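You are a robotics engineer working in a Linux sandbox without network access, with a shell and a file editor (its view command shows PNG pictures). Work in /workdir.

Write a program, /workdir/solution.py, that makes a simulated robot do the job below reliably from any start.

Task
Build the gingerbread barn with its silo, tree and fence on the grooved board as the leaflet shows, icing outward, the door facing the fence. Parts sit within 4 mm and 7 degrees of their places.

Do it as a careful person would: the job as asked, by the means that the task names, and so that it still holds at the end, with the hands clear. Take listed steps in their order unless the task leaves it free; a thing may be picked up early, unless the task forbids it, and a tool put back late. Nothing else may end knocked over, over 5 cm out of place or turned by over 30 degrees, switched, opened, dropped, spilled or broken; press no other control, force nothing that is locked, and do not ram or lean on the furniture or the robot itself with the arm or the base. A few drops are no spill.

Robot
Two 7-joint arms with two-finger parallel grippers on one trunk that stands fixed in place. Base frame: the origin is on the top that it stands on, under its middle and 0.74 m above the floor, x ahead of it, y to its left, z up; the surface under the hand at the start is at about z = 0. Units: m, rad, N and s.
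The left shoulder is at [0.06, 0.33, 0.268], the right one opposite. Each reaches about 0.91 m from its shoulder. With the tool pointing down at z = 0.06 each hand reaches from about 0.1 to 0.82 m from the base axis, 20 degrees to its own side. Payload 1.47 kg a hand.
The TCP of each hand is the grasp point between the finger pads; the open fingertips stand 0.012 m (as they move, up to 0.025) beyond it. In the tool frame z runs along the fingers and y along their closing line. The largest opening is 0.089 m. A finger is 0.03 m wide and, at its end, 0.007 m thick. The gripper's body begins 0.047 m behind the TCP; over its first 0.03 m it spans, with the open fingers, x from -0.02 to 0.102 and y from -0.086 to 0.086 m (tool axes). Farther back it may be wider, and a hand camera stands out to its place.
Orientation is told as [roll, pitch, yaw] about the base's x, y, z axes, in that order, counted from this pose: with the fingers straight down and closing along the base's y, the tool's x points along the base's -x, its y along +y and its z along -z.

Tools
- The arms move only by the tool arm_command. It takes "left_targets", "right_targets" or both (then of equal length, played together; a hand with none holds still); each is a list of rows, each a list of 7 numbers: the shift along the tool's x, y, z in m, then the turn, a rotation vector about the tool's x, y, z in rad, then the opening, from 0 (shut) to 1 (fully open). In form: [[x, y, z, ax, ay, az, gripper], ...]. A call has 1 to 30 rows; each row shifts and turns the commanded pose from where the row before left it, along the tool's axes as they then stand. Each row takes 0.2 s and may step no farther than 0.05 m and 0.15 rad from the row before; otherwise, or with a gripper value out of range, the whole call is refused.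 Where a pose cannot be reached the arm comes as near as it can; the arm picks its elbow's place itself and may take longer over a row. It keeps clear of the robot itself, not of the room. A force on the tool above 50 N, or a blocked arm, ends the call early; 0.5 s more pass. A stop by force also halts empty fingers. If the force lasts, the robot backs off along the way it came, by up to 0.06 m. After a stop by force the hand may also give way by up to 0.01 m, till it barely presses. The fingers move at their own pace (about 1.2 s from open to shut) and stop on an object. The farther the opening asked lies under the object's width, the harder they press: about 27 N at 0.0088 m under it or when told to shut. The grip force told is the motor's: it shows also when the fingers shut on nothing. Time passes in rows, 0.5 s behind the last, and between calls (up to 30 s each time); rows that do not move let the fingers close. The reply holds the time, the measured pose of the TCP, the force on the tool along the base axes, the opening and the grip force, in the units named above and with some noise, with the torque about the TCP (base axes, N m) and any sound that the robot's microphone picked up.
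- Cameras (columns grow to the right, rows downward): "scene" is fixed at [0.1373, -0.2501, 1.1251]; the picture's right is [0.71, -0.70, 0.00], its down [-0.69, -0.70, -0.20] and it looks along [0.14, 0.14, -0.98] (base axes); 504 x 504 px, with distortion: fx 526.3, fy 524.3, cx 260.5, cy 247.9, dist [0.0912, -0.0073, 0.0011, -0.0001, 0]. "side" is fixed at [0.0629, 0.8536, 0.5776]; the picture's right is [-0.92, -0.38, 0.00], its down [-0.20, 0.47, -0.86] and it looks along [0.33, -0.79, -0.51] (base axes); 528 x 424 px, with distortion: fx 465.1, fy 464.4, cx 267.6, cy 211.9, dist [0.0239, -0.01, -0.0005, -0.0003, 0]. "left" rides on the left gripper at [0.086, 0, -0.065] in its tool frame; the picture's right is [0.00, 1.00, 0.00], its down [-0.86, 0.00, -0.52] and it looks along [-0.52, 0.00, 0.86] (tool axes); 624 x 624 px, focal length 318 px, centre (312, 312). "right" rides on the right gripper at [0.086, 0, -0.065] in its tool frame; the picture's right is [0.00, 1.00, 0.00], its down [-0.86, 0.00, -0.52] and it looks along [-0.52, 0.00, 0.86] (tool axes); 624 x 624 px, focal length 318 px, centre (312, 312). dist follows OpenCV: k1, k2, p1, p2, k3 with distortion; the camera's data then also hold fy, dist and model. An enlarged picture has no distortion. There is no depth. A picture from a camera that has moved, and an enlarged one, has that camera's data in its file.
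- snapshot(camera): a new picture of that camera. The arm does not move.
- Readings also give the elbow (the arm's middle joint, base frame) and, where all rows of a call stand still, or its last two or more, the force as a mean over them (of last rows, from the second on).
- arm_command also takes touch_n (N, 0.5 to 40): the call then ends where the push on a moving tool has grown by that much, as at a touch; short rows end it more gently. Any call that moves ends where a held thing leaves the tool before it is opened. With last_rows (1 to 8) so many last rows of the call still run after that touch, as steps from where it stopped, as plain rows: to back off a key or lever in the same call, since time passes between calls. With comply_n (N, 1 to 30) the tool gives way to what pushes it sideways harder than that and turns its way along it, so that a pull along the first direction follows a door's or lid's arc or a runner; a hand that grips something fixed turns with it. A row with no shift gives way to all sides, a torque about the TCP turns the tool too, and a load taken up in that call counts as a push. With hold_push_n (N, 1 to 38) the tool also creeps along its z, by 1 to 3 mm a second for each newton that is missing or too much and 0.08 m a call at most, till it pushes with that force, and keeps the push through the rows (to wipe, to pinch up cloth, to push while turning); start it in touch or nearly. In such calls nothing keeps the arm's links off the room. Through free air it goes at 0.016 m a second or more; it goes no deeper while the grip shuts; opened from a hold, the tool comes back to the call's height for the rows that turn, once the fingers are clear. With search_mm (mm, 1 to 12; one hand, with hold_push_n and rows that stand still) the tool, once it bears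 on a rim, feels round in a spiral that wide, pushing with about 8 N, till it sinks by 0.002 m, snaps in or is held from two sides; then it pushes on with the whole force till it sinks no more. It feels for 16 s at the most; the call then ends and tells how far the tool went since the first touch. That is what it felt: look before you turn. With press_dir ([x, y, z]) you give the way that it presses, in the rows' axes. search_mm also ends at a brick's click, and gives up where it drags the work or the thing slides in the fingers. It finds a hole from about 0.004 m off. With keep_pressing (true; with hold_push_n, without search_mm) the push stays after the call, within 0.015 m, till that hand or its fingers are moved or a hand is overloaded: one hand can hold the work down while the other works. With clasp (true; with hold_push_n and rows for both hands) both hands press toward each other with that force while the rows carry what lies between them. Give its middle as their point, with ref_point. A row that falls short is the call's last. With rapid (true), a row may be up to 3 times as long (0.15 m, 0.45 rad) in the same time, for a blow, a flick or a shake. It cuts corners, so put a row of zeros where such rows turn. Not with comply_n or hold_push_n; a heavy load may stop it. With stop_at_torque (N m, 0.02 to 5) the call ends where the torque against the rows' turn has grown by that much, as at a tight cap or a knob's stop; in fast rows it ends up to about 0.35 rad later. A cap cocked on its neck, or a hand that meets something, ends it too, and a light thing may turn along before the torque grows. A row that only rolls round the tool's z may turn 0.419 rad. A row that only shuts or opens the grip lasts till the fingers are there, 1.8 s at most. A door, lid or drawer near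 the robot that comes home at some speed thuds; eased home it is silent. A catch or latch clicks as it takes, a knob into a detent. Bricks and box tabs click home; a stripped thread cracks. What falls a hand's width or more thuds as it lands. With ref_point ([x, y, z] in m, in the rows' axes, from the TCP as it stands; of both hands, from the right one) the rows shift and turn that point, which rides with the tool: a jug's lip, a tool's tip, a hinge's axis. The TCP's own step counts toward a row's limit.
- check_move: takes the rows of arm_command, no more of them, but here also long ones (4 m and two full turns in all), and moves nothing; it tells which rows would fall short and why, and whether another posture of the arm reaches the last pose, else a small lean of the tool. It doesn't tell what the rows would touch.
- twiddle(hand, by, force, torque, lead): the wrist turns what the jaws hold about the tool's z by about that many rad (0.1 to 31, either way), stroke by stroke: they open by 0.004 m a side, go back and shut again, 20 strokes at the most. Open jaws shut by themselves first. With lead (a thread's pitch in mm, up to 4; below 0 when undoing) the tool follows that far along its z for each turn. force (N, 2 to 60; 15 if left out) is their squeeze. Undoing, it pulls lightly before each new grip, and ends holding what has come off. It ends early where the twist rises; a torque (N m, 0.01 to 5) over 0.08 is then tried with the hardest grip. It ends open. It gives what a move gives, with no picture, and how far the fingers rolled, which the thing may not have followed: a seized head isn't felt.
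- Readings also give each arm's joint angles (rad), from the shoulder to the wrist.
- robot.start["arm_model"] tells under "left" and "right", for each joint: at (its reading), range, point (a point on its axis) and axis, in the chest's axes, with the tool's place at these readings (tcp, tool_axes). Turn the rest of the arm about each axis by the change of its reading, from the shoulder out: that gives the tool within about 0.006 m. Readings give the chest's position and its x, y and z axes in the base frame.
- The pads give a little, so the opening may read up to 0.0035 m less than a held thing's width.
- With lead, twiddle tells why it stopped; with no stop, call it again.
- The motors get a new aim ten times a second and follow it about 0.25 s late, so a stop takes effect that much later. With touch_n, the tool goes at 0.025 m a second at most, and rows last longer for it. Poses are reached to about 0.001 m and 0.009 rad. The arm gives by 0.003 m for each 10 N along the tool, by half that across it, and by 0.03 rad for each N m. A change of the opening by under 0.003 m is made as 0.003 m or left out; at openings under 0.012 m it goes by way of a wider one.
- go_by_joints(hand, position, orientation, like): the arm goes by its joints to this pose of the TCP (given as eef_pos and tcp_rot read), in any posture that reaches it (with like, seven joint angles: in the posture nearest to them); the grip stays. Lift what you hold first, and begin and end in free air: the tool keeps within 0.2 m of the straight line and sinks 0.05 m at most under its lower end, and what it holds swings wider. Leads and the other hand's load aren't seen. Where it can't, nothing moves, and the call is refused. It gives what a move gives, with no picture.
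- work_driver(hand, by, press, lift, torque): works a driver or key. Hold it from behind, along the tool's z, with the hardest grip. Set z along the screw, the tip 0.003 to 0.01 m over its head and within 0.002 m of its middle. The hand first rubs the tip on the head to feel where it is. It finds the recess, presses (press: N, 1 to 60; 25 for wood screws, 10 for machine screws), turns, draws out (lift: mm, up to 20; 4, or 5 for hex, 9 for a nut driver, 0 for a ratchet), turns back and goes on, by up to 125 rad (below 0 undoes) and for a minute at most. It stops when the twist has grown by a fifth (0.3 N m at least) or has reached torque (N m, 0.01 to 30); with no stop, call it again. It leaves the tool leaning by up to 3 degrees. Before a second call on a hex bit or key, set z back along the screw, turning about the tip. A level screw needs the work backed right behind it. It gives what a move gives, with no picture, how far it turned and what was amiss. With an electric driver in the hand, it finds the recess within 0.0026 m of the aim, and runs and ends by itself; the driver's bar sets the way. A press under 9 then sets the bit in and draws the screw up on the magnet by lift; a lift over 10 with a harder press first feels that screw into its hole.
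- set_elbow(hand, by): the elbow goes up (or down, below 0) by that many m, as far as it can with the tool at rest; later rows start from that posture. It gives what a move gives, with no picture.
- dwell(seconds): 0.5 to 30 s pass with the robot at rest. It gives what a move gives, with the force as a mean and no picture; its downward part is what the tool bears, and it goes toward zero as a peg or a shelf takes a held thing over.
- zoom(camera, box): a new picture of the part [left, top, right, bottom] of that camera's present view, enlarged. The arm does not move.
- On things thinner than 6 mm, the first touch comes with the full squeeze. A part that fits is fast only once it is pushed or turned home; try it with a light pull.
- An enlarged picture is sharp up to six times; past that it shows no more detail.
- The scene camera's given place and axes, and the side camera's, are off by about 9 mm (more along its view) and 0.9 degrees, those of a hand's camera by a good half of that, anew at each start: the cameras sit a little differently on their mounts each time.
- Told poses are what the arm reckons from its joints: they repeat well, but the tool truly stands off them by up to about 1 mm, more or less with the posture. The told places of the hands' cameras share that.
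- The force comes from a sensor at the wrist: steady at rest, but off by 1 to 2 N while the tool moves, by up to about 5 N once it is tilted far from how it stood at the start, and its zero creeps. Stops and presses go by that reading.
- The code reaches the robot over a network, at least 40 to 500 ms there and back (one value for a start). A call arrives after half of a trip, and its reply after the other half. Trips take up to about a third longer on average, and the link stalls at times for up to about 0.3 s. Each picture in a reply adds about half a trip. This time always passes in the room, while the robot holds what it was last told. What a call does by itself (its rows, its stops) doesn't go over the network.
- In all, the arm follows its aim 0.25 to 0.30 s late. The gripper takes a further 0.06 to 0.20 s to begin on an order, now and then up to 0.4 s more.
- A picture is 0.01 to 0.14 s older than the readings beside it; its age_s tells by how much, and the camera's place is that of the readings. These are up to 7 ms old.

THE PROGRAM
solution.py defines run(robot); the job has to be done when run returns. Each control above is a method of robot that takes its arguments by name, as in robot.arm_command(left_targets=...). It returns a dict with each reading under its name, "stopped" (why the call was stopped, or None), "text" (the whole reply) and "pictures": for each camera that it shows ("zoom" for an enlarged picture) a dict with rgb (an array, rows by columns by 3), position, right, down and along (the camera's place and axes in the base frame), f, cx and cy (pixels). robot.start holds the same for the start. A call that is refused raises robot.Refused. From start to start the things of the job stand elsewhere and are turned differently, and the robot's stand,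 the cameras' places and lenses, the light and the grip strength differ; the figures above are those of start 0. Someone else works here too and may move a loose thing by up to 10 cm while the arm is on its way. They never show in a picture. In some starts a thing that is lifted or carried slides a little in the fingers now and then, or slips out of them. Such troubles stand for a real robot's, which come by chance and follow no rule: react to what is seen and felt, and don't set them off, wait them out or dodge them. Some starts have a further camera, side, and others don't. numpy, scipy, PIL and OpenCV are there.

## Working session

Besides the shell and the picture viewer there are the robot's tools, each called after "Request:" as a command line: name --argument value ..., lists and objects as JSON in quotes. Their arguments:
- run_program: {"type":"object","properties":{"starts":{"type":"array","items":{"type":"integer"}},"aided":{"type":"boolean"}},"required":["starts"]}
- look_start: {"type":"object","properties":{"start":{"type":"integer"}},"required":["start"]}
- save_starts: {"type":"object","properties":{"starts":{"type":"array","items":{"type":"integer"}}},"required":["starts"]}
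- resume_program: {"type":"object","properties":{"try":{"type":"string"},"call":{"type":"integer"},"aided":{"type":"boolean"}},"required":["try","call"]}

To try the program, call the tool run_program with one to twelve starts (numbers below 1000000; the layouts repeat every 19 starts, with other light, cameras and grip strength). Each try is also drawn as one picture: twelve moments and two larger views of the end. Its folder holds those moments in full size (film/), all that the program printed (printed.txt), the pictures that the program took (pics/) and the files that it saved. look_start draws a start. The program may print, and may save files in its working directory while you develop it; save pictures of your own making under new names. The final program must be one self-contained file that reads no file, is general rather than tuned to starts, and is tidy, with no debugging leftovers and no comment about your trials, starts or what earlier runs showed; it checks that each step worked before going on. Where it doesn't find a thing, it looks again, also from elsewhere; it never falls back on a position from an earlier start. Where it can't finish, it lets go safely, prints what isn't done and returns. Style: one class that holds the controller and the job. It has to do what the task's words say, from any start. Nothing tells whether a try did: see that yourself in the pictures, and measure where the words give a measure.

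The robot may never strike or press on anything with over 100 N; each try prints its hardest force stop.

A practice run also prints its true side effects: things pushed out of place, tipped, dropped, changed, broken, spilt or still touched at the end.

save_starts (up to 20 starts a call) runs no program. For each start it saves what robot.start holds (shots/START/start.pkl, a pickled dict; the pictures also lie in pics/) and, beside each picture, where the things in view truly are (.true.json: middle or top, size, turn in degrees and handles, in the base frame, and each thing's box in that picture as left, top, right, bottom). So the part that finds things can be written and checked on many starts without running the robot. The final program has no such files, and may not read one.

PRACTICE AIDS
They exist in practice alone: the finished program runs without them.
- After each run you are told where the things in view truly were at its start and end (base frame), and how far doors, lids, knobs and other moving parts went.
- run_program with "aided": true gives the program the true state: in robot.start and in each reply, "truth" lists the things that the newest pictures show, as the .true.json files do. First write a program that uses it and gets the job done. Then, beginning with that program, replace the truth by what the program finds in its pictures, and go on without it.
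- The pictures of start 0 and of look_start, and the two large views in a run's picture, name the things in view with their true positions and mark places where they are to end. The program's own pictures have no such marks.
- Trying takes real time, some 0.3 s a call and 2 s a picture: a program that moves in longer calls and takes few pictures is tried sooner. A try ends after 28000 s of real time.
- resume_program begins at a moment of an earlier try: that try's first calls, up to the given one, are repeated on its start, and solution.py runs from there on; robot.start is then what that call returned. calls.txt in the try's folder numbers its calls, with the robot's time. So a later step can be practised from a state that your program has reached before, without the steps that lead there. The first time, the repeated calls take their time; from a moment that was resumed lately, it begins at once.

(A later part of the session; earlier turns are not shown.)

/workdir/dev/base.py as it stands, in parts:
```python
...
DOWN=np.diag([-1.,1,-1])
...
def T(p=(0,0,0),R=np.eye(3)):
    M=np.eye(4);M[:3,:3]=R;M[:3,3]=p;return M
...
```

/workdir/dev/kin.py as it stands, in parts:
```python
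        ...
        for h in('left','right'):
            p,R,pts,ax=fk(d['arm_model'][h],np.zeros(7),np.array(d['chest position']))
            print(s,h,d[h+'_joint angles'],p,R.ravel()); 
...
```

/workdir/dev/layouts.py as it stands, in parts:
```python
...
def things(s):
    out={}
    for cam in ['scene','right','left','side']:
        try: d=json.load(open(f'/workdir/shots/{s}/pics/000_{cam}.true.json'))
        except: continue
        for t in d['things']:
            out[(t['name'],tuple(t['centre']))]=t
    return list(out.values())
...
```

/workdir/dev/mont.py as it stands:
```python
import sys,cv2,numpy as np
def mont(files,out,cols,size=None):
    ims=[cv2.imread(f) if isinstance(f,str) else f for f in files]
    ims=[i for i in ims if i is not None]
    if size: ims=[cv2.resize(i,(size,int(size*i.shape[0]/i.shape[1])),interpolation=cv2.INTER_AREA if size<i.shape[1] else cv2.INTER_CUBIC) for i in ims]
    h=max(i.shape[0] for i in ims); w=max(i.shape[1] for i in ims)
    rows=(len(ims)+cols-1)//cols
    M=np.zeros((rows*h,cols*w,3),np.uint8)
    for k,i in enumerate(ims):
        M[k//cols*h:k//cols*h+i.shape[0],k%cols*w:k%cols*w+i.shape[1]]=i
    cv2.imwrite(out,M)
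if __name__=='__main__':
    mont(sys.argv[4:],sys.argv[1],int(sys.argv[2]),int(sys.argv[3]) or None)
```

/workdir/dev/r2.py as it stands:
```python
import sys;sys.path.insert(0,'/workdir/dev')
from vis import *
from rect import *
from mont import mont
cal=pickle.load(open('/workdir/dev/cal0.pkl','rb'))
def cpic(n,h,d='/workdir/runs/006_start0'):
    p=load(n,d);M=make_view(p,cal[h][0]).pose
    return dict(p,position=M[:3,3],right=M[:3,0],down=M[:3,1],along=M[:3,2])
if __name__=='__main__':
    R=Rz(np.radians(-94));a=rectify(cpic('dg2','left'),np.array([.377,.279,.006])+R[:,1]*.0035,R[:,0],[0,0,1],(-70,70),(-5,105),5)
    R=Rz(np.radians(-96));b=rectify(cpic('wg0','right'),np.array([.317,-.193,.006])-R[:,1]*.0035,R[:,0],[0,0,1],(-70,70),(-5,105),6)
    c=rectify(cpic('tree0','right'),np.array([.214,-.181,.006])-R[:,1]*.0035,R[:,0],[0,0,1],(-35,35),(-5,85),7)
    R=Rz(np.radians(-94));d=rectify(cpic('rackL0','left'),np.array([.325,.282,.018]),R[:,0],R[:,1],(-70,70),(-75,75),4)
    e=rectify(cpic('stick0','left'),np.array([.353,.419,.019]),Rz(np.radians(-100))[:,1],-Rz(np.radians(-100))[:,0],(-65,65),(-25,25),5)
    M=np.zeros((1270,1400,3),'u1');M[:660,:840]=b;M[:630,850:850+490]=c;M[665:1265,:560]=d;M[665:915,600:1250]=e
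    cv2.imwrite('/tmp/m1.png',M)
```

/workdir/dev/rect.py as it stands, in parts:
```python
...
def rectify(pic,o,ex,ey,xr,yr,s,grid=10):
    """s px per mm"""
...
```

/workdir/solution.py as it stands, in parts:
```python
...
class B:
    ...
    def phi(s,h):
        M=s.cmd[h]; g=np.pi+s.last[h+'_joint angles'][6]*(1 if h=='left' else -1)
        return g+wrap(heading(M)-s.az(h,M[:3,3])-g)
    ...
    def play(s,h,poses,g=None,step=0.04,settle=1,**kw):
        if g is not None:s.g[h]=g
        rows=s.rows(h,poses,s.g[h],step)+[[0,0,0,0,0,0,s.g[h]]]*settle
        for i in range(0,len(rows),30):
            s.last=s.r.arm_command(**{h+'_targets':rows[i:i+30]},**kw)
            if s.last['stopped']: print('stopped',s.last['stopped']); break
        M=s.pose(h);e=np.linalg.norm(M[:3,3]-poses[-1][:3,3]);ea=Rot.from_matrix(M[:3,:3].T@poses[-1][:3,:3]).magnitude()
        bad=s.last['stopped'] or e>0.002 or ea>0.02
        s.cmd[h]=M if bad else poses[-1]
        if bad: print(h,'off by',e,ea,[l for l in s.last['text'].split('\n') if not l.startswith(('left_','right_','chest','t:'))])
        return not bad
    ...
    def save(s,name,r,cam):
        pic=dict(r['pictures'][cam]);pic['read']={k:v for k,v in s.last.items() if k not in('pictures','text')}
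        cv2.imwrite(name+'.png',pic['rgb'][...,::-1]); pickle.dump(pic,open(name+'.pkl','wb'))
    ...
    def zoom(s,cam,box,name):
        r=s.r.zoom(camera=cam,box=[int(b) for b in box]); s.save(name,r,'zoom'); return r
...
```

View /tmp/m1.png

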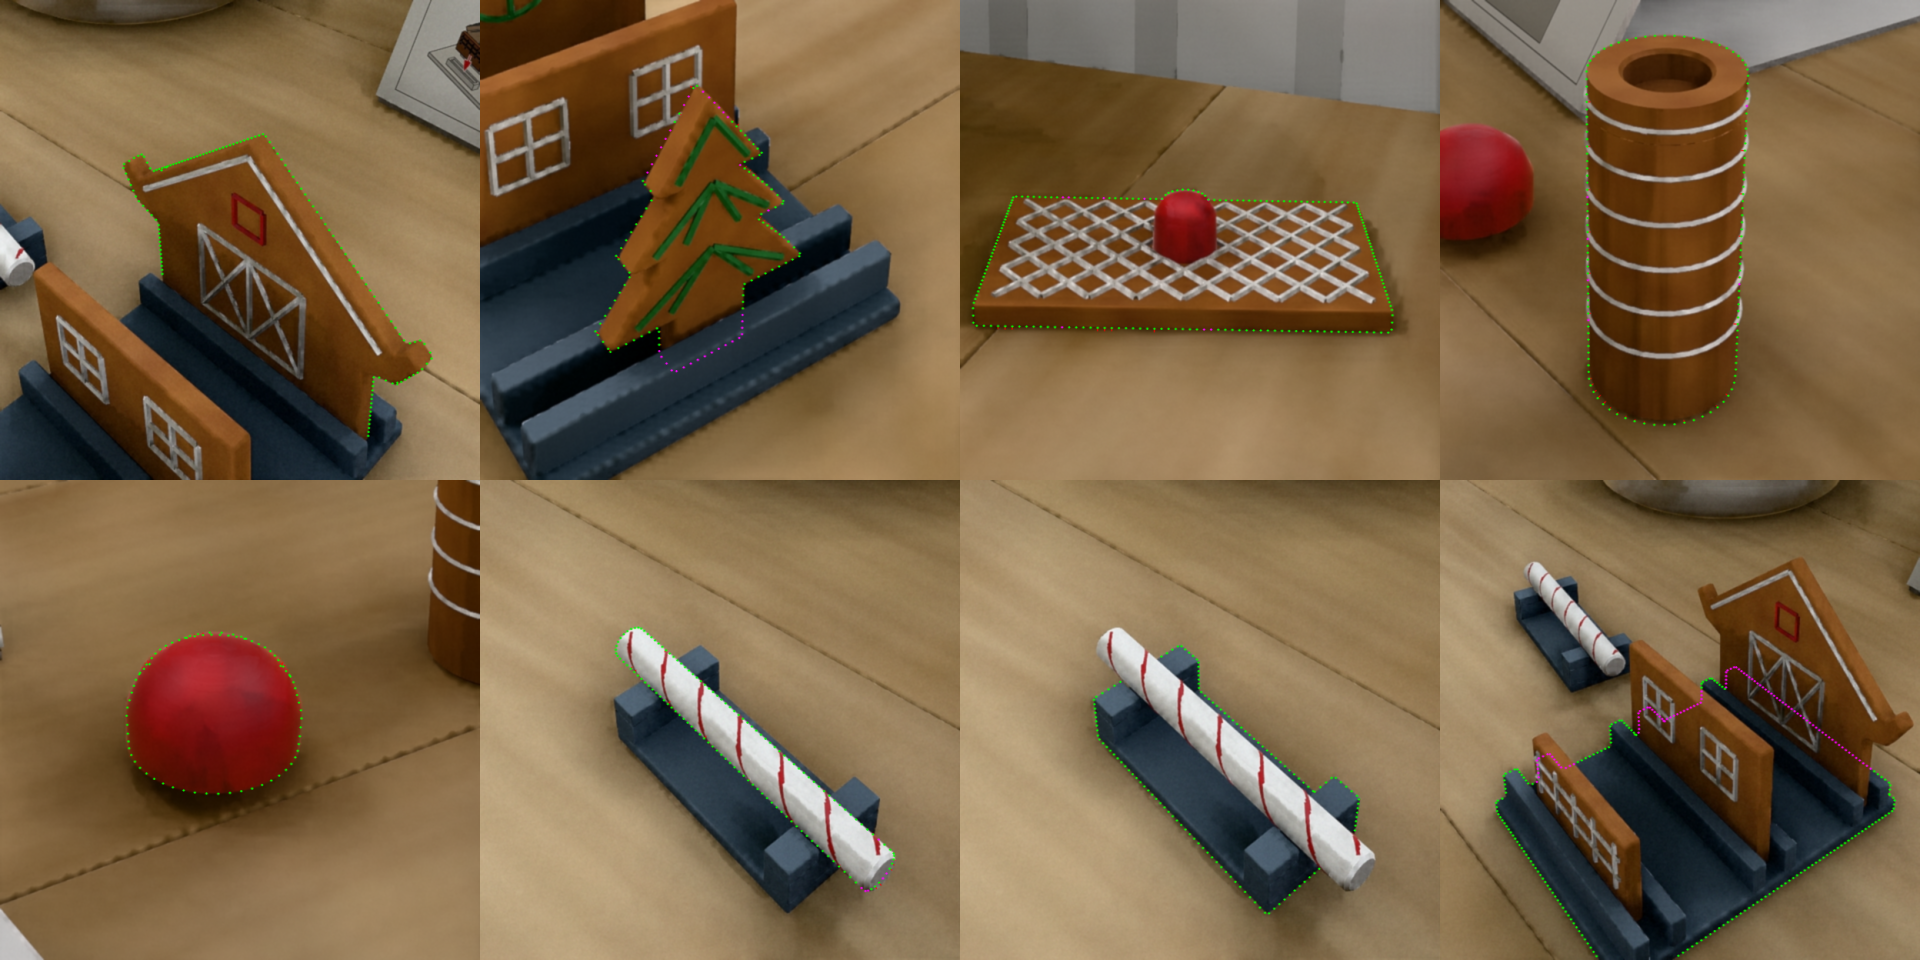

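```bash
cd /workdir
cat > dev/r3.py <<'E'
from r2 import *
ims=[]
for n,ax in(('grip90_1',1),('grip270_0.45',1),('grip90_0.08',1),('grip180_0.08',0)):
    p=cpic(n,'right');r=p['read'];M=T(r['left_eef_pos'],Rot.from_euler('xyz',r['left_tcp_rot']).as_matrix()@DOWN);print(n,r['left_opening'])
    ims.append(rectify(p,M[:3,3],M[:3,ax],-M[:3,2],(-10,95) if ax else(-65,115),(-35,200 ),4))
cv2.imwrite('/tmp/m1.png',np.hstack(ims))
E
cd dev; python3 r3.py
```

```text
grip90_1 0.0889
grip270_0.45 0.0395
grip90_0.08 0.0065
grip180_0.08 0.0072
```

View /tmp/m1.png

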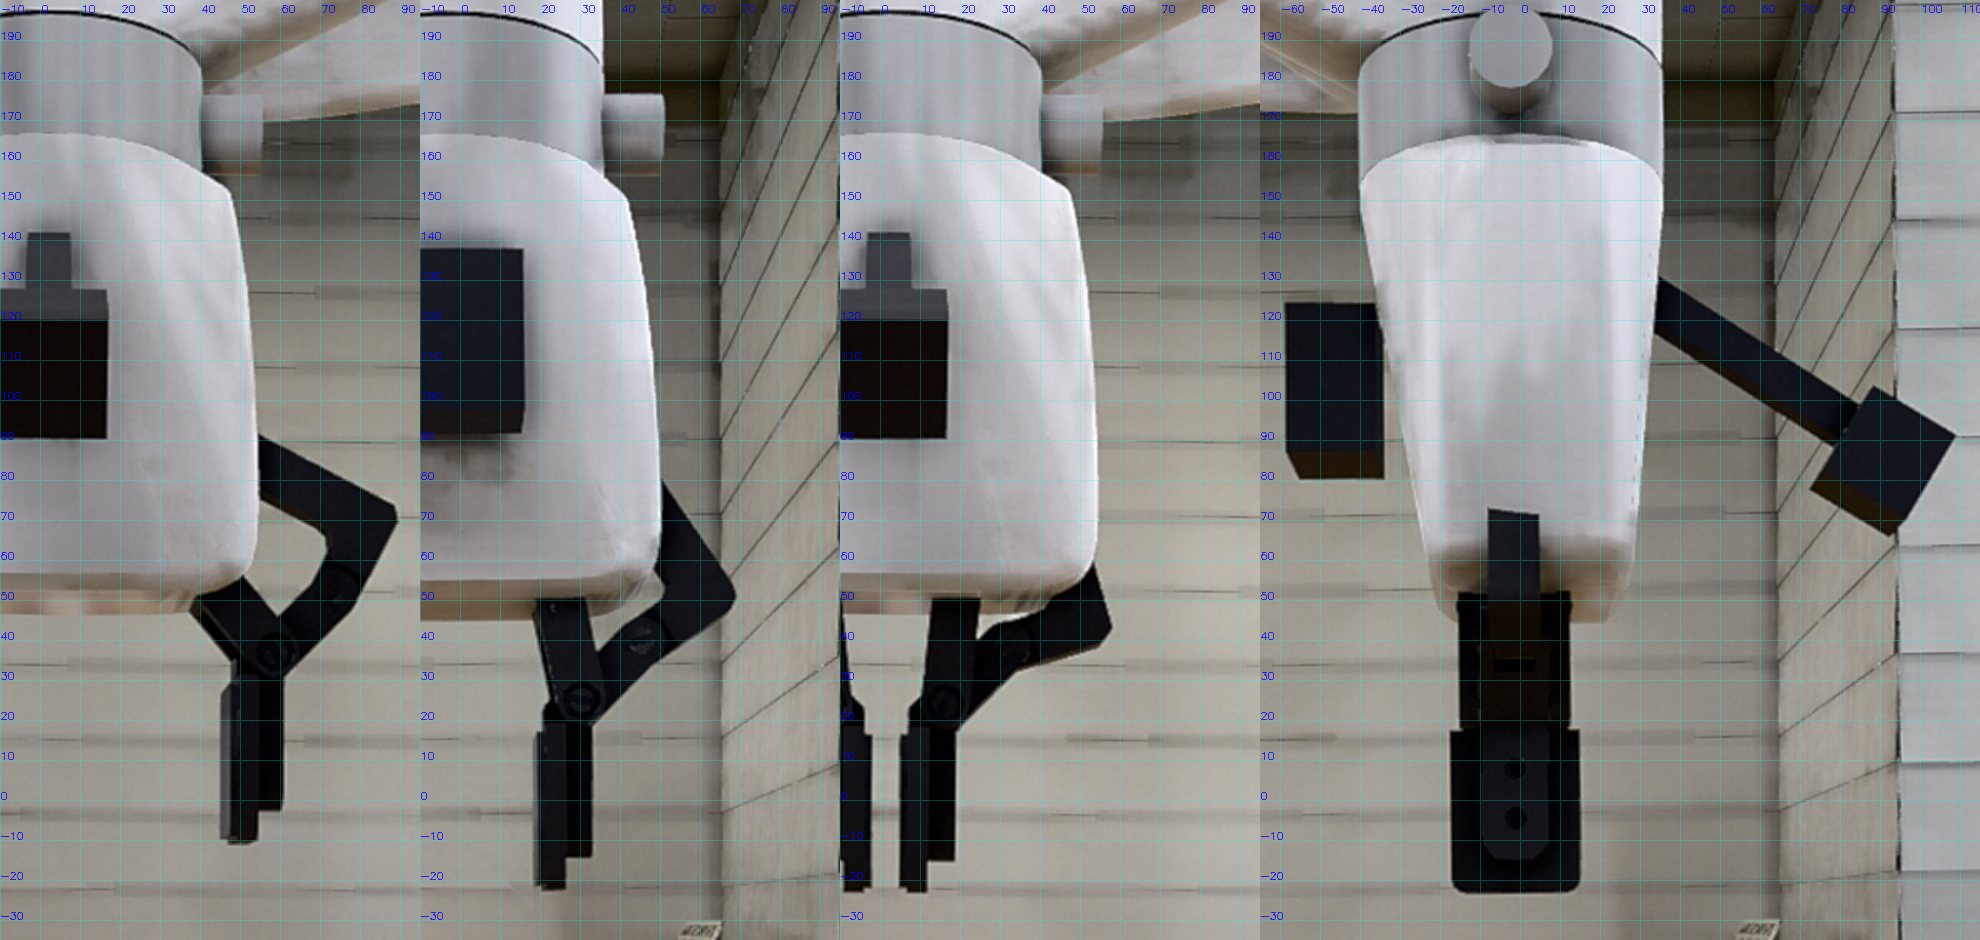

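```bash
cd /workdir; cat > dev/main.py <<'E'
"""Builds the gingerbread barn with its silo, tree and fence on the grooved board."""
from types import SimpleNamespace

import cv2
import numpy as np
from numpy.linalg import inv, norm
from scipy.spatial.transform import Rotation

MM = 0.001
DEG = np.pi / 180
UP = np.array([0.0, 0.0, 1.0])
HANDS = ("left", "right")
TOOL_DOWN = np.diag([-1.0, 1.0, -1.0, 1.0])
FULL_OPENING = 0.0889
CLEAR_HEIGHT = 0.145

# The kit, in mm. Places are in the board's frame: x to the right, y to the back.
FLOOR = 8
BARN = (-38, 24)
GABLE_OFFSET, WALL_OFFSET = 47.25, 41.75
SILO_PLACE, TREE_PLACE, FENCE_PLACE = (74.1, 46), (76.3, -40.2), (-38, -72.3)
PEAK, PITCH = 98, 40 * DEG
RACK_FLOOR, RACK_SLOTS = 6, (-52, 0, 52)


def unit(vectors):
    return vectors / np.maximum(norm(vectors, axis=-1, keepdims=True), 1e-12)


def ramp(value, zero, one):
    return np.clip((value - zero) / (one - zero), 0, 1)


def wrap(angle):
    return (angle + np.pi) % (2 * np.pi) - np.pi


def frame(place=(0, 0, 0), turn=(0, 0, 0)):
    """A 4 x 4 pose from a place and a rotation vector."""
    pose = np.eye(4)
    pose[:3, :3] = Rotation.from_rotvec(turn).as_matrix()
    pose[:3, 3] = place
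    return pose


def spot(x=0, y=0, z=0, yaw=0, pitch=0):
    """A pose from a place in mm, a turn about z and then one about the new y."""
    return frame(np.array([x, y, z]) * MM, yaw * UP) @ frame(turn=(0, pitch, 0))


def turn_of(pose):
    return Rotation.from_matrix(pose[:3, :3]).as_rotvec()


def apply(pose, points):
    return np.asarray(points) @ pose[:3, :3].T + pose[:3, 3]


def heading(pose):
    return np.arctan2(-pose[0, 1], pose[1, 1])


def circle(radius, z, middle=(0, 0), corners=24):
    angles = np.arange(corners) * 2 * np.pi / corners
    return np.c_[middle[0] + radius * np.cos(angles), middle[1] + radius * np.sin(angles), np.full(corners, z)]


def block(x0, x1, y0, y1, z0, z1):
    return [[(x0, y0, z), (x1, y0, z), (x1, y1, z), (x0, y1, z)] for z in (z0, z1)]


def biscuit(outline):
    return [[(x, y, z) for x, z in outline] for y in (-3.5, 3.5)]


def turned(profile):
    return [(circle(*low), circle(*high)) for low, high in zip(profile, profile[1:])]


def kerb(middle, inner, outer):
    (x, y), (a, b), (c, d) = middle, inner, outer
    return [block(x + x0, x + x1, y + y0, y + y1, FLOOR, 20)
            for x0, x1, y0, y1 in ((-c, c, b, d), (-c, c, -d, -b), (-c, -a, -b, b), (a, c, -b, b))]


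def make_shape(solids, paints, bevel=0.0, spacing=2.0):
    """A union of convex solids, each given by its two end faces in mm, with points along its edges."""
    paints = [paints] * len(solids) if isinstance(paints, str) else paints
    planes, samples, corners = [], [], []
    for ends, paint in zip(solids, paints):
        low, high = np.array(ends, float) * MM
        count = len(low)
        cap = np.cross(low[1] - low[0], low[2] - low[1])
        normals = unit(np.vstack([np.cross(np.roll(low, -1, 0) - low, high - low), cap, cap]))
        anchors = np.vstack([low, low[0], high[0]])
        normals *= np.sign(((anchors - (low + high).mean(0) / 2) * normals).sum(1))[:, None]
        planes.append(np.c_[normals, -(normals * anchors).sum(1)])
        corners += [low, high]
        for i in range(count):
            j = (i + 1) % count
            for a, b, face, side in ((low[i], low[j], count, i), (high[i], high[j], count + 1, i),
                                     (low[j], high[j], i, j)):
                steps = max(1, int(norm(b - a) / (spacing * MM)))
                samples += [(a + (k + 0.5) / steps * (b - a), unit(b - a), normals[face], normals[side], paint)
                            for k in range(steps)]
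    shape = SimpleNamespace(planes=np.vstack(planes), starts=np.cumsum([0] + [len(p) for p in planes[:-1]]),
                            corners=np.vstack(corners), bevel=bevel * MM, paint=paints[0])
    points, along, first, second, paint = (np.array(column) for column in zip(*samples))
    exposed = np.minimum(gap(shape, points + 5e-4 * first - 2e-4 * second),
                         gap(shape, points + 5e-4 * second - 2e-4 * first)) > -1e-5
    keep = exposed | ((first * second).sum(1) > 0.7)
    shape.points, shape.along, shape.paints = points[keep], along[keep], paint[keep]
    shape.first, shape.second = first[keep], second[keep]
    shape.middle = (shape.corners.min(0) + shape.corners.max(0)) / 2
    shape.radius = norm(shape.corners - shape.middle, axis=1).max()
    return shape


def gap(shape, points):
    """How far each point lies outside the shape; below zero inside."""
    depths = points @ shape.planes[:, :3].T + shape.planes[:, 3]
    return np.maximum.reduceat(depths, shape.starts, axis=1).min(1)


def blocked(shape, points, eye, slack=3e-4):
    """Whether the shape cuts the line from each point to the eye."""
    near = points @ shape.planes[:, :3].T + shape.planes[:, 3] + slack
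    fall = near - (shape.planes[:, :3] @ eye + shape.planes[:, 3] + slack)
    fall[np.abs(fall) < 1e-12] = 1e-12
    cut = near / fall
    enter = np.maximum.reduceat(np.where(fall > 0, cut, 0), shape.starts, axis=1)
    leave = np.minimum.reduceat(np.where(fall < 0, cut, 1), shape.starts, axis=1)
    return (np.maximum(enter, 0) < np.minimum(leave, 1)).any(1)


def fingertip(opening):
    """How far the fingertips stand beyond the TCP at an opening, both in mm."""
    return 24.7 - (opening / 2 - 9) ** 2 / 99


def hand_shape(opening):
    """The gripper with its camera and wrist in the tool frame, at an opening in mm."""
    half, tip = opening / 2, fingertip(opening)
    knuckle = [(half, tip - 39), (half + 13, tip - 39), (54 + 0.38 * opening, -38 - 0.35 * opening), (40, -95)]
    solids = [[block(-23, 23, -51, 51, -47, 0)[0], block(-38, 38, -51, 51, -160, 0)[0]],
              block(-57, -30, -15, 15, -125, -80), [circle(55, z, corners=8) for z in (-160, -280)]]
    for s in (-1, 1):
        solids += [block(-15.5, 15.5, s * half, s * (half + 7), tip - 40, tip),
                   block(-9, 9, s * (half + 7), s * (half + 13), tip - 40, tip - 8),
                   [[(x, s * y, z) for y, z in knuckle] for x in (-14, 14)]]
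    return solids


def kit_shapes():
    """Every kind of thing in the kit. Plates stand on z = 0 with their iced face toward -y."""
    down, out = np.array([np.cos(PITCH), -np.sin(PITCH)]), np.array([np.sin(PITCH), np.cos(PITCH)])
    eave, shoulder = np.array([0, PEAK]) + 71 * down, (45, PEAK - 45 * np.tan(PITCH))
    gable = [biscuit([(-45, 0), (45, 0), shoulder, (0, PEAK), (-45, shoulder[1])])]
    for piece in ([(45, 38.3), (56.2, 42.3), eave, shoulder],
                  [(56.2, 42.3), eave + 7 * out + 5.5 * down, eave + 7 * out, eave]):
        gable += [biscuit([(s * x, z) for x, z in piece]) for s in (-1, 1)]
    tree = [block(-10, 10, -3.5, 3.5, 0, 17.5), biscuit([(-14.2, 55.6), (14.2, 55.6), (0, 77)])]
    tree += [biscuit([(-a, low), (a, low), (b, high), (-b, high)])
             for a, low, b, high in ((27.4, 17.5, 11.5, 37.5), (21.4, 37.5, 6.8, 55.6))]
    board = [block(-115, 115, -92, 92, 0, FLOOR - 0.6),
             block(BARN[0] - 37.5, BARN[0] + 37.5, BARN[1] - 43, BARN[1] + 43, FLOOR, 20)]
    board += kerb(BARN, (46, 51.5), (49.4, 55)) + kerb(TREE_PLACE, (10.75, 4.25), (14.3, 7.7))
    board += kerb(FENCE_PLACE, (35, 4.25), (38.3, 7.7))
    rims = [(circle(19.5, z, SILO_PLACE), circle(24.3, z, SILO_PLACE)) for z in (FLOOR, 20)]
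    board += [[(inner[i - 1], outer[i - 1], outer[i], inner[i]) for inner, outer in rims] for i in range(24)]
    rack = [block(-49.7, 49.7, -68, 68, 0, RACK_FLOOR)]
    rack += [block(-50, 50, y + s * 4.5, y + s * 10.8, RACK_FLOOR, 18) for y in RACK_SLOTS for s in (-1, 1)]
    rest = [block(-18, 18, -40, 40, 0, 5)]
    rest += [block(s * 6.2, s * 18, t * 30, t * 40, 5, 19.2) for s in (-1, 1) for t in (-1, 1)]
    dome = turned([(19.8, 6.8), (20.1, 14), (18.6, 20), (15.5, 25), (10.8, 28.5), (3, 30.2)])
    return {
        "board": make_shape(board, "white"),
        "rack": make_shape(rack, "blue", 0.8),
        "rest": make_shape(rest, "blue", 0.8),
        "gable": make_shape(gable, "biscuit", 0.8),
        "wall": make_shape([block(-42.75, 42.75, -3.5, 3.5, 0, 56.1)], "biscuit", 0.8),
        "fence": make_shape([block(-34, 34, -3.5, 3.5, 0, 38.1)], "biscuit", 0.8),
        "tree": make_shape(tree, "biscuit", 0.8),
        "roof": make_shape([block(-34.6, 34.6, -59.1, 59.1, 0, 6.7)] + turned([(10, 6.7), (9.6, 19), (6.8, 23.5)]),
                           ["biscuit", "red", "red"], 0.5),
        "stick": make_shape([[circle(6.05, y)[:, [0, 2, 1]] for y in (-55.4, 55.4)]], "white"),
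        "silo": make_shape(turned([(19.1, 0), (19.1, 86.3)]), "biscuit"),
        "dome": make_shape(dome + turned([(9, 0), (9, 6.8)]), "red"),
    }


class Trouble(Exception):
    """A step that did not go as meant."""


class BarnBuilder:
    """Drives both arms, keeps a model of the kit up to date from the cameras, and does the job."""

    def __init__(self, robot):
        self.robot = robot
        self.readings = dict(robot.start)
        chest = np.array(robot.start["chest position"])
        self.shoulder = {h: (chest + robot.start["arm_model"][h]["point"][0])[:2] for h in HANDS}
        self.grip = {h: 1.0 for h in HANDS}
        self.load = {h: None for h in HANDS}
        self.nominal_mount = frame((0.086, 0, -0.065), (0, -31.15 * DEG, 0)) @ frame(turn=90 * DEG * UP)
        self.mount = {h: self.nominal_mount for h in HANDS}
        self.table = {h: 0.0 for h in HANDS}
        self.shapes = kit_shapes()
        self.hand_shapes = {}
        self.things = []
        self.board = None
        self.overviews = []

    # ------------------------------------------------------------------ motion

    def tool(self, hand):
        pose = frame(self.readings[hand + "_eef_pos"])
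        pose[:3, :3] = Rotation.from_euler("xyz", self.readings[hand + "_tcp_rot"]).as_matrix()
        return pose @ TOOL_DOWN

    def opening(self, hand):
        return self.readings[hand + "_opening"] / MM

    def hand_model(self, opening):
        """The hand's shape for sight lines, and points on it and on its camera for clearances."""
        key = int(round(opening))
        if key not in self.hand_shapes:
            shape = make_shape(hand_shape(key), "black", spacing=6)
            camera = make_shape([block(75, 108, -14, 14, -102, -66)], "black", spacing=6)
            shape.skin = np.vstack([shape.points, shape.corners, camera.points, camera.corners])
            self.hand_shapes[key] = shape
        return self.hand_shapes[key]

    def rows(self, hand, poses, step=0.04, swing=0.14):
        """Rows that take the tool from where it stands through the poses."""
        rows, last = [], self.tool(hand)
        for pose in poses:
            shift, turn = pose[:3, 3] - last[:3, 3], turn_of(inv(last) @ pose)
            count = max(1, int(np.ceil(max(norm(shift) / step, norm(turn) / swing))))
            for k in range(count):
                axes = (last @ frame(turn=turn * k / count))[:3, :3]
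                rows.append([*map(float, axes.T @ shift / count), *map(float, turn / count), self.grip[hand]])
            last = pose
        return rows

    def send(self, hand, rows, **options):
        """Plays rows; tells why they were stopped, or None."""
        for first in range(0, len(rows), 30):
            reply = self.robot.arm_command(**{hand + "_targets": rows[first:first + 30]}, **options)
            self.readings.update(reply)
            if reply["stopped"]:
                return reply["stopped"]
        return None

    def still(self, hand, count):
        return [[0.0] * 6 + [self.grip[hand]]] * count

    def move(self, hand, poses, step=0.04, **options):
        """Moves through the poses and comes to rest; raises Trouble unless the last one is reached."""
        stopped = self.send(hand, self.rows(hand, poses, step) + self.still(hand, 2), **options)
        miss = inv(poses[-1]) @ self.tool(hand)
        if stopped or norm(miss[:3, 3]) > 0.004 or norm(turn_of(miss)) > 0.04:
            raise Trouble(f"the {hand} hand did not arrive ({stopped or 'out of reach'})")

    def set_opening(self, hand, opening):
        self.grip[hand] = float(np.clip(opening * MM / FULL_OPENING, 0, 1))
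        self.send(hand, self.still(hand, 1))
        self.send(hand, self.still(hand, 2))

    def azimuth(self, hand, pose):
        x, y = pose[:2, 3] - self.shoulder[hand]
        return np.arctan2(y, x)

    def wrist(self, hand):
        """The tool's heading against the arm's, counted from the wrist's one end stop to the other."""
        rough = np.pi + self.readings[hand + "_joint angles"][6] * (1 if hand == "left" else -1)
        tool = self.tool(hand)
        return rough + wrap(heading(tool) - self.azimuth(hand, tool) - rough)

    def route(self, hand, start, goal, wrist, cargo=None):
        """Poses up, across and down, round the arm's own base and the way that the wrist can turn."""
        skin = self.hand_model(20).skin if cargo is None else np.vstack([self.hand_model(20).skin, cargo])
        hang = max(-(skin @ pose[2, :3]).min() for pose in (start, goal))
        ends = [frame(max(0, CLEAR_HEIGHT + hang - pose[2, 3]) * UP) @ pose for pose in (start, goal)]
        wanted = (heading(goal) - self.azimuth(hand, goal)) % (2 * np.pi)
        choices = [w for w in wanted + 2 * np.pi * np.array([-1, 0, 1]) if -0.2 < w < 2 * np.pi + 0.2]
        final = min(choices, key=lambda w: abs(w - wrist))
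        yaws = (wrist + self.azimuth(hand, start), final + self.azimuth(hand, goal))
        tilts = [frame(turn=-yaw * UP) @ frame(turn=turn_of(pose)) for yaw, pose in zip(yaws, ends)]
        radii = [norm(pose[:2, 3] - self.shoulder[hand]) for pose in ends]
        poses = [ends[0]]
        for t in np.linspace(0, 1, 9)[1:]:
            place = (1 - t) * ends[0][:3, 3] + t * ends[1][:3, 3]
            outward = place[:2] - self.shoulder[hand]
            least = min(0.28, radii[0] + 0.8 * t, radii[1] + 0.8 * (1 - t))
            place[:2] = self.shoulder[hand] + unit(outward) * max(norm(outward), least)
            share = np.clip(t * 1.6 - 0.3, 0, 1) if min(radii) < 0.25 else t
            lean = tilts[0] @ frame(turn=share * turn_of(inv(tilts[0]) @ tilts[1]))
            poses.append(frame(place, (yaws[0] + share * (yaws[1] - yaws[0])) * UP) @ lean)
        return poses + [goal], final

    def can_reach(self, hand, poses):
        try:
            reply = self.robot.check_move(**{hand + "_targets": self.rows(hand, poses, 4, 4)})
        except self.robot.Refused:
            return False
        return "fall short" not in reply["text"]

    def cargo(self, hand):
        load = self.load[hand]
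        return None if load is None else apply(load.held, load.shape.corners)

    def way_to(self, hand, goal):
        return self.route(hand, self.tool(hand), goal, self.wrist(hand), self.cargo(hand))[0]

    def travel(self, hand, goal):
        self.move(hand, self.way_to(hand, goal))

    def park(self, hand):
        """Swings the arm out to its own side, high above everything."""
        side = 1 if hand == "left" else -1
        place = np.append(self.shoulder[hand] + (0.03, 0.28 * side), 0.38)
        if norm(self.tool(hand)[:3, 3] - place) > 0.02:
            wrist = np.clip(self.wrist(hand), 0.8, 2 * np.pi - 0.8)
            self.travel(hand, frame(place, (wrist + side * 84 * DEG) * UP) @ TOOL_DOWN)

    def make_room(self, hand):
        self.park(HANDS[1 - HANDS.index(hand)])

    # ------------------------------------------------------------------ seeing

    def make_view(self, picture, pose):
        """A picture with its camera and with maps of how much each pixel looks like each material."""
        rgb = cv2.GaussianBlur(picture["rgb"].astype(np.float32), (0, 0), 0.8)
        logs = np.log(rgb + 8)
        warm, yellow = logs[..., 0] - logs[..., 1], logs[..., 1] - logs[..., 2]
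        maps = {"biscuit": ramp(warm - 0.1 * yellow, 0.2, 0.33) * ramp(warm - 0.5 * yellow, 0.6, 0.4),
                "red": ramp(warm - 0.5 * yellow, 0.4, 0.7),
                "blue": ramp(warm + yellow, -0.1, -0.3),
                "white": rgb.min(2) / 255}
        return SimpleNamespace(pose=pose, f=picture["f"], centre=np.array([picture["cx"], picture["cy"]]) - 0.5,
                               rgb=rgb, maps=maps, size=np.array(rgb.shape[1::-1]), hand=None)

    def project(self, view, points):
        local = (points - view.pose[:3, 3]) @ view.pose[:3, :3]
        return local[..., :2] / np.maximum(local[..., 2:], 1e-3) * view.f + view.centre

    def look(self, hand, points=None, margin=0.012):
        """A picture from a hand's camera, enlarged on the points if there are any."""
        tool = self.tool(hand)
        whole = self.robot.start["pictures"][hand]
        width = whole["rgb"].shape[0]
        side = width
        if points is not None:
            lens = SimpleNamespace(pose=tool @ self.mount[hand], f=whole["f"],
                                   centre=np.array([whole["cx"], whole["cy"]]))
            cloud = np.vstack([points + sign * margin * axis for axis in np.eye(3) for sign in (-1, 1)])
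            pixels = np.clip(self.project(lens, cloud), 0, width)
            side = int(np.clip(np.ptp(pixels, axis=0).max(), width / 6, width))
        if side > 0.9 * width:
            picture = self.robot.snapshot(camera=hand)["pictures"][hand]
        else:
            left, top = np.clip((pixels.min(0) + pixels.max(0) - side) / 2, 0, width - side).astype(int).tolist()
            picture = self.robot.zoom(camera=hand, box=[left, top, left + side, top + side])["pictures"]["zoom"]
        axes = np.c_[picture["right"], picture["down"], picture["along"]] @ self.nominal_mount[:3, :3].T
        tool[:3, :3] = Rotation.from_matrix(axes).as_matrix()
        view = self.make_view(picture, tool @ self.mount[hand])
        view.hand, view.tool, view.fingers = hand, tool, self.hand_model(self.opening(hand))
        return view

    def outline(self, view, thing, pose):
        """The thing's edge points that should show: their paints, places, outward and running directions."""
        shape, eye = thing.shape, apply(inv(pose), view.pose[:3, 3])
        rays = unit(eye - shape.points)
        facing, other = (rays * shape.first).sum(1), (rays * shape.second).sum(1)
        creased = thing.kind == "board"
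        chosen = np.flatnonzero((shape.first[:, 2] > 0.9) & (facing > 0) if creased else facing * other < 0)
        points, rays, first, second = shape.points[chosen], rays[chosen], shape.first[chosen], shape.second[chosen]
        across = unit(np.cross(shape.along[chosen], rays))
        across *= np.sign((across * (second + first * (facing[chosen] * other[chosen] < 0)[:, None])).sum(1))[:, None]
        if creased:
            shown = ~blocked(shape, points + 2e-4 * first, eye, 1e-5)
        else:
            shown = ~blocked(shape, points + 8e-4 * across - 0.2 * rays, eye)
            rounding = ((first + second) * across).sum(1) / (1 + (first * second).sum(1)) - 1
            points = points - shape.bevel * rounding[:, None] * across
        points, across, rays = apply(pose, points), across @ pose[:3, :3].T, rays @ pose[:3, :3].T
        pixels = self.project(view, points)
        shown &= ((pixels > 3) & (pixels < view.size - 4)).all(1)
        screens = [(t.shape, t.pose) for t in self.things if t is not thing and t.pose is not None]
        for screen, place in screens + ([(view.fingers, view.tool)] if view.hand else []):
            sight = apply(place, screen.middle) - points
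            near = shown & (norm(np.cross(sight, rays), axis=1) < screen.radius + 0.003)
            if near.any():
                behind = 0.3 * (screen.paint == shape.paint)
                for side in (-1e-3, 1e-3):
                    probe = points[near] + side * across[near] - behind * rays[near]
                    shown[near] &= ~blocked(screen, apply(inv(place), probe), apply(inv(place), view.pose[:3, 3]))
        chosen = chosen[shown]
        return shape.paints[chosen], points[shown], across[shown], shape.along[chosen] @ pose[:3, :3].T

    def measure(self, view, thing, pose, reach):
        """For each outline point: place, outward direction, offset of the edge seen there, and trust in it."""
        paints, points, across, along = self.outline(view, thing, pose)
        if len(points) == 0:
            return points, across, np.zeros(0), np.zeros(0)
        pixels = self.project(view, points)
        tangent = unit(self.project(view, points + 1e-4 * along) - pixels)
        normal = tangent[:, ::-1] * (-1, 1)
        scale = ((self.project(view, points + 1e-4 * across) - pixels) * normal).sum(1) / 1e-4
        normal, scale = normal * np.sign(scale)[:, None], np.maximum(np.abs(scale), 1)
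        half = int(np.clip(reach * np.median(scale), 3, 90)) + 4
        steps = np.arange(-half, half + 1)
        line = pixels[:, None] + steps[None, :, None] * normal[:, None]
        grids = [(line + k * tangent[:, None]).astype(np.float32) for k in (-1.5, 0, 1.5)]

        def profile(image):
            return sum(cv2.remap(image, g, None, cv2.INTER_LINEAR, borderMode=cv2.BORDER_REPLICATE) for g in grids) / 3

        colours = profile(view.rgb)
        slope = norm(colours[:, 4:-2] - colours[:, 2:-4], axis=2)
        likeness = sum(profile(view.maps[p]) * (paints == p)[:, None] for p in set(paints))
        drop = np.clip(likeness[:, :-6] - likeness[:, 6:], 0, 1)
        crest = np.zeros(slope.shape, bool)
        crest[:, 1:-1] = (slope[:, 1:-1] >= slope[:, :-2]) & (slope[:, 1:-1] > slope[:, 2:])
        merit = crest * np.sqrt(slope * drop) * np.exp(-0.5 * (steps[3:-3] / np.maximum(reach * scale, 2)[:, None]) ** 2)
        row, best = np.arange(len(points)), np.clip(merit.argmax(1), 1, slope.shape[1] - 2)
        before, top, after = slope[row, best - 1], slope[row, best], slope[row, best + 1]
        fine = np.clip(0.5 * (before - after) / np.minimum(before - 2 * top + after, -1e-6), -1, 1)
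        trust = crest[row, best] * ramp(drop[row, best], 0.05, 0.3) * ramp(top, 4, 20)
        return points, across, (steps[3:-3][best] + fine) / scale, trust

    @staticmethod
    def levers(points, across, pose):
        """How far each edge point goes outward as a frame shifts along and turns about its own axes."""
        return np.c_[across @ pose[:3, :3], np.cross(points - pose[:3, 3], across) @ pose[:3, :3]]

    @staticmethod
    def solve(levers, offsets, trust, reach, spread, so_far):
        """The robust least-squares step, held toward the first guess as tightly as the spread says."""
        step, hold = np.zeros(len(spread)), np.asarray(spread, float) ** -2
        for _ in range(8):
            weights = trust / (1 + ((offsets - levers @ step) / (0.4 * reach)) ** 2) ** 2 / 5e-4 ** 2
            step = np.linalg.solve(levers.T @ (levers * weights[:, None]) + np.diag(hold),
                                   levers.T @ (weights * offsets) - hold * so_far)
        return step

    def fit(self, views, thing, pose, spread, reach=0.006, pivot=None):
        """Fits the thing's outline to the pictures; gives its pose and the share of the outline that agrees."""
        pivot = frame(pose[:3, 3]) if pivot is None else pivot
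        inside, total = inv(pivot) @ pose, np.zeros(6)
        for span in np.geomspace(max(reach, 0.002), 0.001, 7):
            now = pivot @ frame(total[:3], total[3:])
            found = [self.measure(view, thing, now @ inside, span) for view in views]
            points, across, offsets, trust = (np.concatenate(column) for column in zip(*found))
            levers = self.levers(points, across, now)
            step = self.solve(levers, offsets, trust, span, spread, total)
            total += step
        slack = max(6e-4, 0.8 * norm(pose[:3, 3] - views[0].pose[:3, 3]) / views[0].f)
        agree = (trust > 0.3) & (np.abs(offsets - levers @ step) < slack)
        return pivot @ frame(total[:3], total[3:]) @ inside, agree.sum() / max(len(agree), 25)

    def aim_camera(self, hand, target, eye, yaw, pitch=0.0):
        """The tool pose that puts the camera at the eye."""
        pose = frame(turn=yaw * UP) @ frame(turn=(0, pitch, 0)) @ TOOL_DOWN
        pose[:3, 3] = eye - pose[:3, :3] @ self.mount[hand][:3, 3]
        return pose

    def calibrate(self, hand):
        """Finds how the camera sits on the hand, from pictures of the board from all round."""
        self.make_room(hand)
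        board, views = self.board, []
        middle = board.pose[:3, 3]
        base = self.azimuth(hand, board.pose)
        plan = [(40, 15, 0.30, 0), (100, -25, 0.34, -20), (160, 25, 0.29, 0), (205, -25, 0.36, 10),
                (260, 25, 0.33, -20), (320, -20, 0.29, 0)]
        for wrist, aside, height, pitch in plan if self.wrist(hand) < np.pi else plan[::-1]:
            for shift, lean in ((aside, pitch), (-aside, pitch), (aside, 0), (-aside, 0), (0, 15)):
                yaw = base + wrist * DEG
                offset = height * np.array([-np.tan((12 - lean) * DEG), np.tan(shift * DEG), 1])
                goal = self.aim_camera(hand, middle, middle + apply(frame(turn=yaw * UP), offset), yaw, lean * DEG)
                way = self.way_to(hand, goal)
                if norm(goal[:2, 3] - self.shoulder[hand]) > 0.16 and self.can_reach(hand, way):
                    self.move(hand, way)
                    views.append(self.look(hand, apply(board.pose, board.shape.corners), 0.025))
                    break
        if len(views) < 3:
            raise Trouble(f"the {hand} camera cannot get round the board")
        self.adjust_mount(hand, views)

    def adjust_mount(self, hand, views):
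        """Fits the camera's mount and the board's pose to all the pictures together."""
        board = self.board
        first_pose, first_mount, total = frame(-board.pose[2, 3] * UP) @ board.pose, self.mount[hand], np.zeros(12)
        spread = [0.02, 0.02, 0.0003, 1e-4, 1e-4, 0.1] + [0.006] * 3 + [0.012] * 3
        for span in np.geomspace(0.016, 0.001, 14):
            pose, levers, offsets, trusts = first_pose @ frame(total[:3], total[3:6]), [], [], []
            for view in views:
                view.pose = view.tool @ first_mount @ frame(total[6:9], total[9:])
                points, across, offset, trust = self.measure(view, board, pose, span)
                levers.append(np.c_[self.levers(points, across, pose), -self.levers(points, across, view.pose)])
                offsets.append(offset)
                trusts.append(trust)
            offsets, trusts = np.concatenate(offsets), np.concatenate(trusts)
            total += self.solve(np.vstack(levers), offsets, 0.2 * trusts, span, spread, total)
        agreement = np.mean((trusts > 0.3) & (np.abs(offsets) < 6e-4))
        self.note("calibrated", hand, len(views), agreement, total)
        if agreement < 0.5:
            raise Trouble(f"the {hand} camera's pictures of the board do not agree")
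        self.mount[hand], self.table[hand] = first_mount @ frame(total[6:9], total[9:]), total[2]
        self.shift(board, first_pose @ frame(total[:3], total[3:6]))

    def note(self, *words):
        pass

    # ------------------------------------------------------------------ the kit

    def add(self, name, kind, pose, base=None):
        thing = SimpleNamespace(name=name, kind=kind, shape=self.shapes[kind], pose=pose, base=base,
                                held=None, seat=None)
        self.things.append(thing)
        return thing

    def shift(self, thing, pose):
        """Gives a thing a new pose; what stands on it goes along."""
        for other in self.things:
            if other.base is thing and other.pose is not None:
                other.pose = pose @ inv(thing.pose) @ other.pose
        thing.pose = pose

    def corners(self, thing):
        return apply(thing.pose, thing.shape.corners)

    def refine(self, views, thing, reach=0.006, lean=0.002):
        """Fits a thing that stands on something level; keeps the pose if the outline agrees."""
        pose, support = self.fit(views, thing, thing.pose, [0.01, 0.01, 0.0003, lean, lean, 0.1], reach)
        self.note("refine", thing.name, support, (pose[:3, 3] - thing.pose[:3, 3]), turn_of(pose @ inv(thing.pose)))
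        if support > 0.6:
            self.shift(thing, pose)
        return support > 0.6

    def grasps(self, kind):
        """Ways to hold a kind of part: the tool in the part's frame, width, opening to come in with, and cost."""
        def grasp(tips, width, spare, yaw, pitch=0.0, cost=0.0):
            pose = spot(z=tips, yaw=yaw * DEG, pitch=pitch * DEG) @ spot(z=fingertip(width)) @ TOOL_DOWN
            return SimpleNamespace(pose=pose, width=width, opening=width + spare, cost=cost)

        if kind in ("gable", "wall", "tree"):
            tips = {"gable": 62, "wall": 32, "tree": 42}[kind]
            return [grasp(tips, 7, 15, yaw, pitch, abs(pitch) / 15) for yaw in (0, 180) for pitch in (0, -20, 20)]
        if kind == "fence":
            return [grasp(17 + 0.26 * abs(pitch), 68, 14, yaw, pitch, abs(pitch) / 30)
                    for yaw in (90, 270) for pitch in (0, -12, 12, -25, 25)]
        if kind == "stick":
            return [grasp(-4, 12, 14, yaw) for yaw in (0, 180)]
        tips, width = {"roof": (8.7, 20), "silo": (54, 38), "dome": (7.8, 40)}[kind]
        return [grasp(tips, width, 16, yaw) for yaw in range(0, 360, 30)]

    def seats(self, part):
        """Where the part may go, in the board's frame: pose, way out, and depth of the guided stretch."""
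        def seat(pose, depth, turns=(0,), out=UP):
            return [SimpleNamespace(pose=pose @ spot(yaw=turn * DEG), depth=depth * MM, out=out) for turn in turns]

        def built(kind):
            return [inv(self.board.pose) @ t.pose for t in self.things if t.kind == kind and t.seat and t is not part]

        x, y = BARN
        if part.kind == "gable":
            side = 1 if part.name == "window gable" else -1
            return seat(spot(x, y + side * (GABLE_OFFSET + 0.1), FLOOR, (1 + side) * 90 * DEG), 12)
        if part.kind == "fence":
            return seat(spot(*FENCE_PLACE, FLOOR), 12, (0, 180))
        if part.kind == "tree":
            return seat(spot(*TREE_PLACE, FLOOR), 12, (0, 180))
        if part.kind == "silo":
            return seat(spot(*SILO_PLACE, FLOOR), 12, range(0, 360, 30))
        if part.kind == "dome":
            top = apply(built("silo")[0], (0, 0, 0.086)) / MM
            return seat(spot(top[0], top[1], FLOOR + 86 - 6.8), 7, range(0, 360, 30))
        gables = built("gable")
        ridge = np.mean([apply(pose, (0, 0, 0.06)) for pose in gables], axis=0) / MM
        if part.kind == "stick":
            return seat(spot(ridge[0], y, FLOOR + PEAK + 6.2), 8, (0, 180))
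        free = [s for s in (-1, 1) if all(s * (pose[0, 3] - x * MM) < 0 for pose in built(part.kind))]
        if part.kind == "wall":
            return [s for side in free for s in seat(spot(x + side * WALL_OFFSET, ridge[1], FLOOR, side * 90 * DEG), 62)]
        slopes = [spot(ridge[0], y, FLOOR + PEAK, (1 - side) * 90 * DEG, PITCH) @ spot(35.6) for side in free]
        return [s for pose in slopes for s in seat(pose, 8, (0, 180), pose[:3, 2])]

    # ------------------------------------------------------------------ planning

    def clearance(self, tool, opening, part):
        """The least room between the hand at this pose and the table or any known thing but the part."""
        hand = self.hand_model(opening)
        skin = apply(tool, hand.skin)
        least = skin[:, 2].min()
        for thing in self.things:
            if thing is not part and thing.pose is not None:
                local = apply(inv(thing.pose), skin)
                near = norm(local - thing.shape.middle, axis=1) < thing.shape.radius + 0.03
                if near.any():
                    edges = apply(inv(tool) @ thing.pose, thing.shape.points[::3])
                    least = min(least, gap(thing.shape, local[near]).min(), gap(hand, edges).min())
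        return least

    def strain(self, hand, tool):
        """A rough cost for how awkward a pose is for an arm."""
        wrist_place = apply(tool, (0, 0, -0.2))
        radius = norm(wrist_place[:2] - self.shoulder[hand])
        wrist = abs(wrap(heading(tool) - self.azimuth(hand, tool)))
        cramped = ramp(radius, 0.27, 0.12) * (1 + 3 * ramp(wrist, 2.8, 1.0))
        return 2 * cramped + 3 * ramp(radius, 0.55, 0.8) + 100 * (radius > 0.8) + 1.5 * ramp(wrist, 0.6, 0)

    def hover(self, goal, seat):
        return frame(self.board.pose[:3, :3] @ seat.out * (seat.depth + 0.016)) @ goal

    def plan(self, part):
        """Chooses the hand, grasp and seat with the most room that the arm can get to."""
        options, cramped = [], {}
        seats = self.seats(part)
        for grasp in self.grasps(part.kind):
            take = part.pose @ grasp.pose
            room = self.clearance(take, grasp.opening, part)
            for seat in seats if room > 0.001 else []:
                put = self.board.pose @ seat.pose @ grasp.pose
                key = tuple(np.round(put, 3).ravel())
                if key not in cramped:
                    cramped[key] = self.clearance(put, grasp.width + 8, part)
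                if cramped[key] < (-0.004 if part.kind == "stick" else 0.0):
                    continue
                cost = grasp.cost + 3 * ramp(room, 0.012, 0) + 3 * ramp(cramped[key], 0.012, 0)
                for hand in HANDS:
                    wrists = [(heading(p) - self.azimuth(hand, p)) % (2 * np.pi) for p in (take, put)]
                    effort = self.strain(hand, take) + self.strain(hand, put) + 0.15 * abs(wrists[1] - wrists[0])
                    options.append(SimpleNamespace(cost=cost + effort, hand=hand, grasp=grasp, seat=seat,
                                                   take=take, put=put, room=(room, cramped[key])))
        options = sorted((o for o in options if o.cost < 50), key=lambda o: o.cost)
        for hand in dict.fromkeys(o.hand for o in options):
            self.make_room(hand)
            for tried, option in enumerate([o for o in options if o.hand == hand][:12]):
                there, wrist = self.route(hand, self.tool(hand), option.take, self.wrist(hand))
                cargo = apply(inv(option.grasp.pose), part.shape.corners)
                onward, _ = self.route(hand, option.take, self.hover(option.put, option.seat), wrist, cargo)
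                if self.can_reach(hand, there + onward + [option.put]):
                    self.note("plan", part.name, hand, tried, option.cost, option.room)
                    return option
        raise Trouble(f"no hand can take the {part.name} to its place")

    # ------------------------------------------------------------------ handling

    def pick(self, hand, part, grasp):
        """Looks at the part from just above it, grips it and makes sure that it is held."""
        self.grip[hand] = grasp.opening * MM / FULL_OPENING
        top = self.corners(part)[:, 2].max()
        take = part.pose @ grasp.pose
        rise = top + 0.045 - (take[2, 3] - fingertip(grasp.opening) * MM)
        self.travel(hand, frame(rise * UP) @ take)
        if not self.refine([self.look(hand, self.corners(part))], part):
            raise Trouble(f"the {part.name} is not where it was")
        take = part.pose @ grasp.pose
        self.move(hand, [frame((rise - 0.035) * UP) @ take])
        self.move(hand, [take], 0.005, touch_n=6)
        held = inv(self.tool(hand)) @ part.pose
        self.set_opening(hand, 0)
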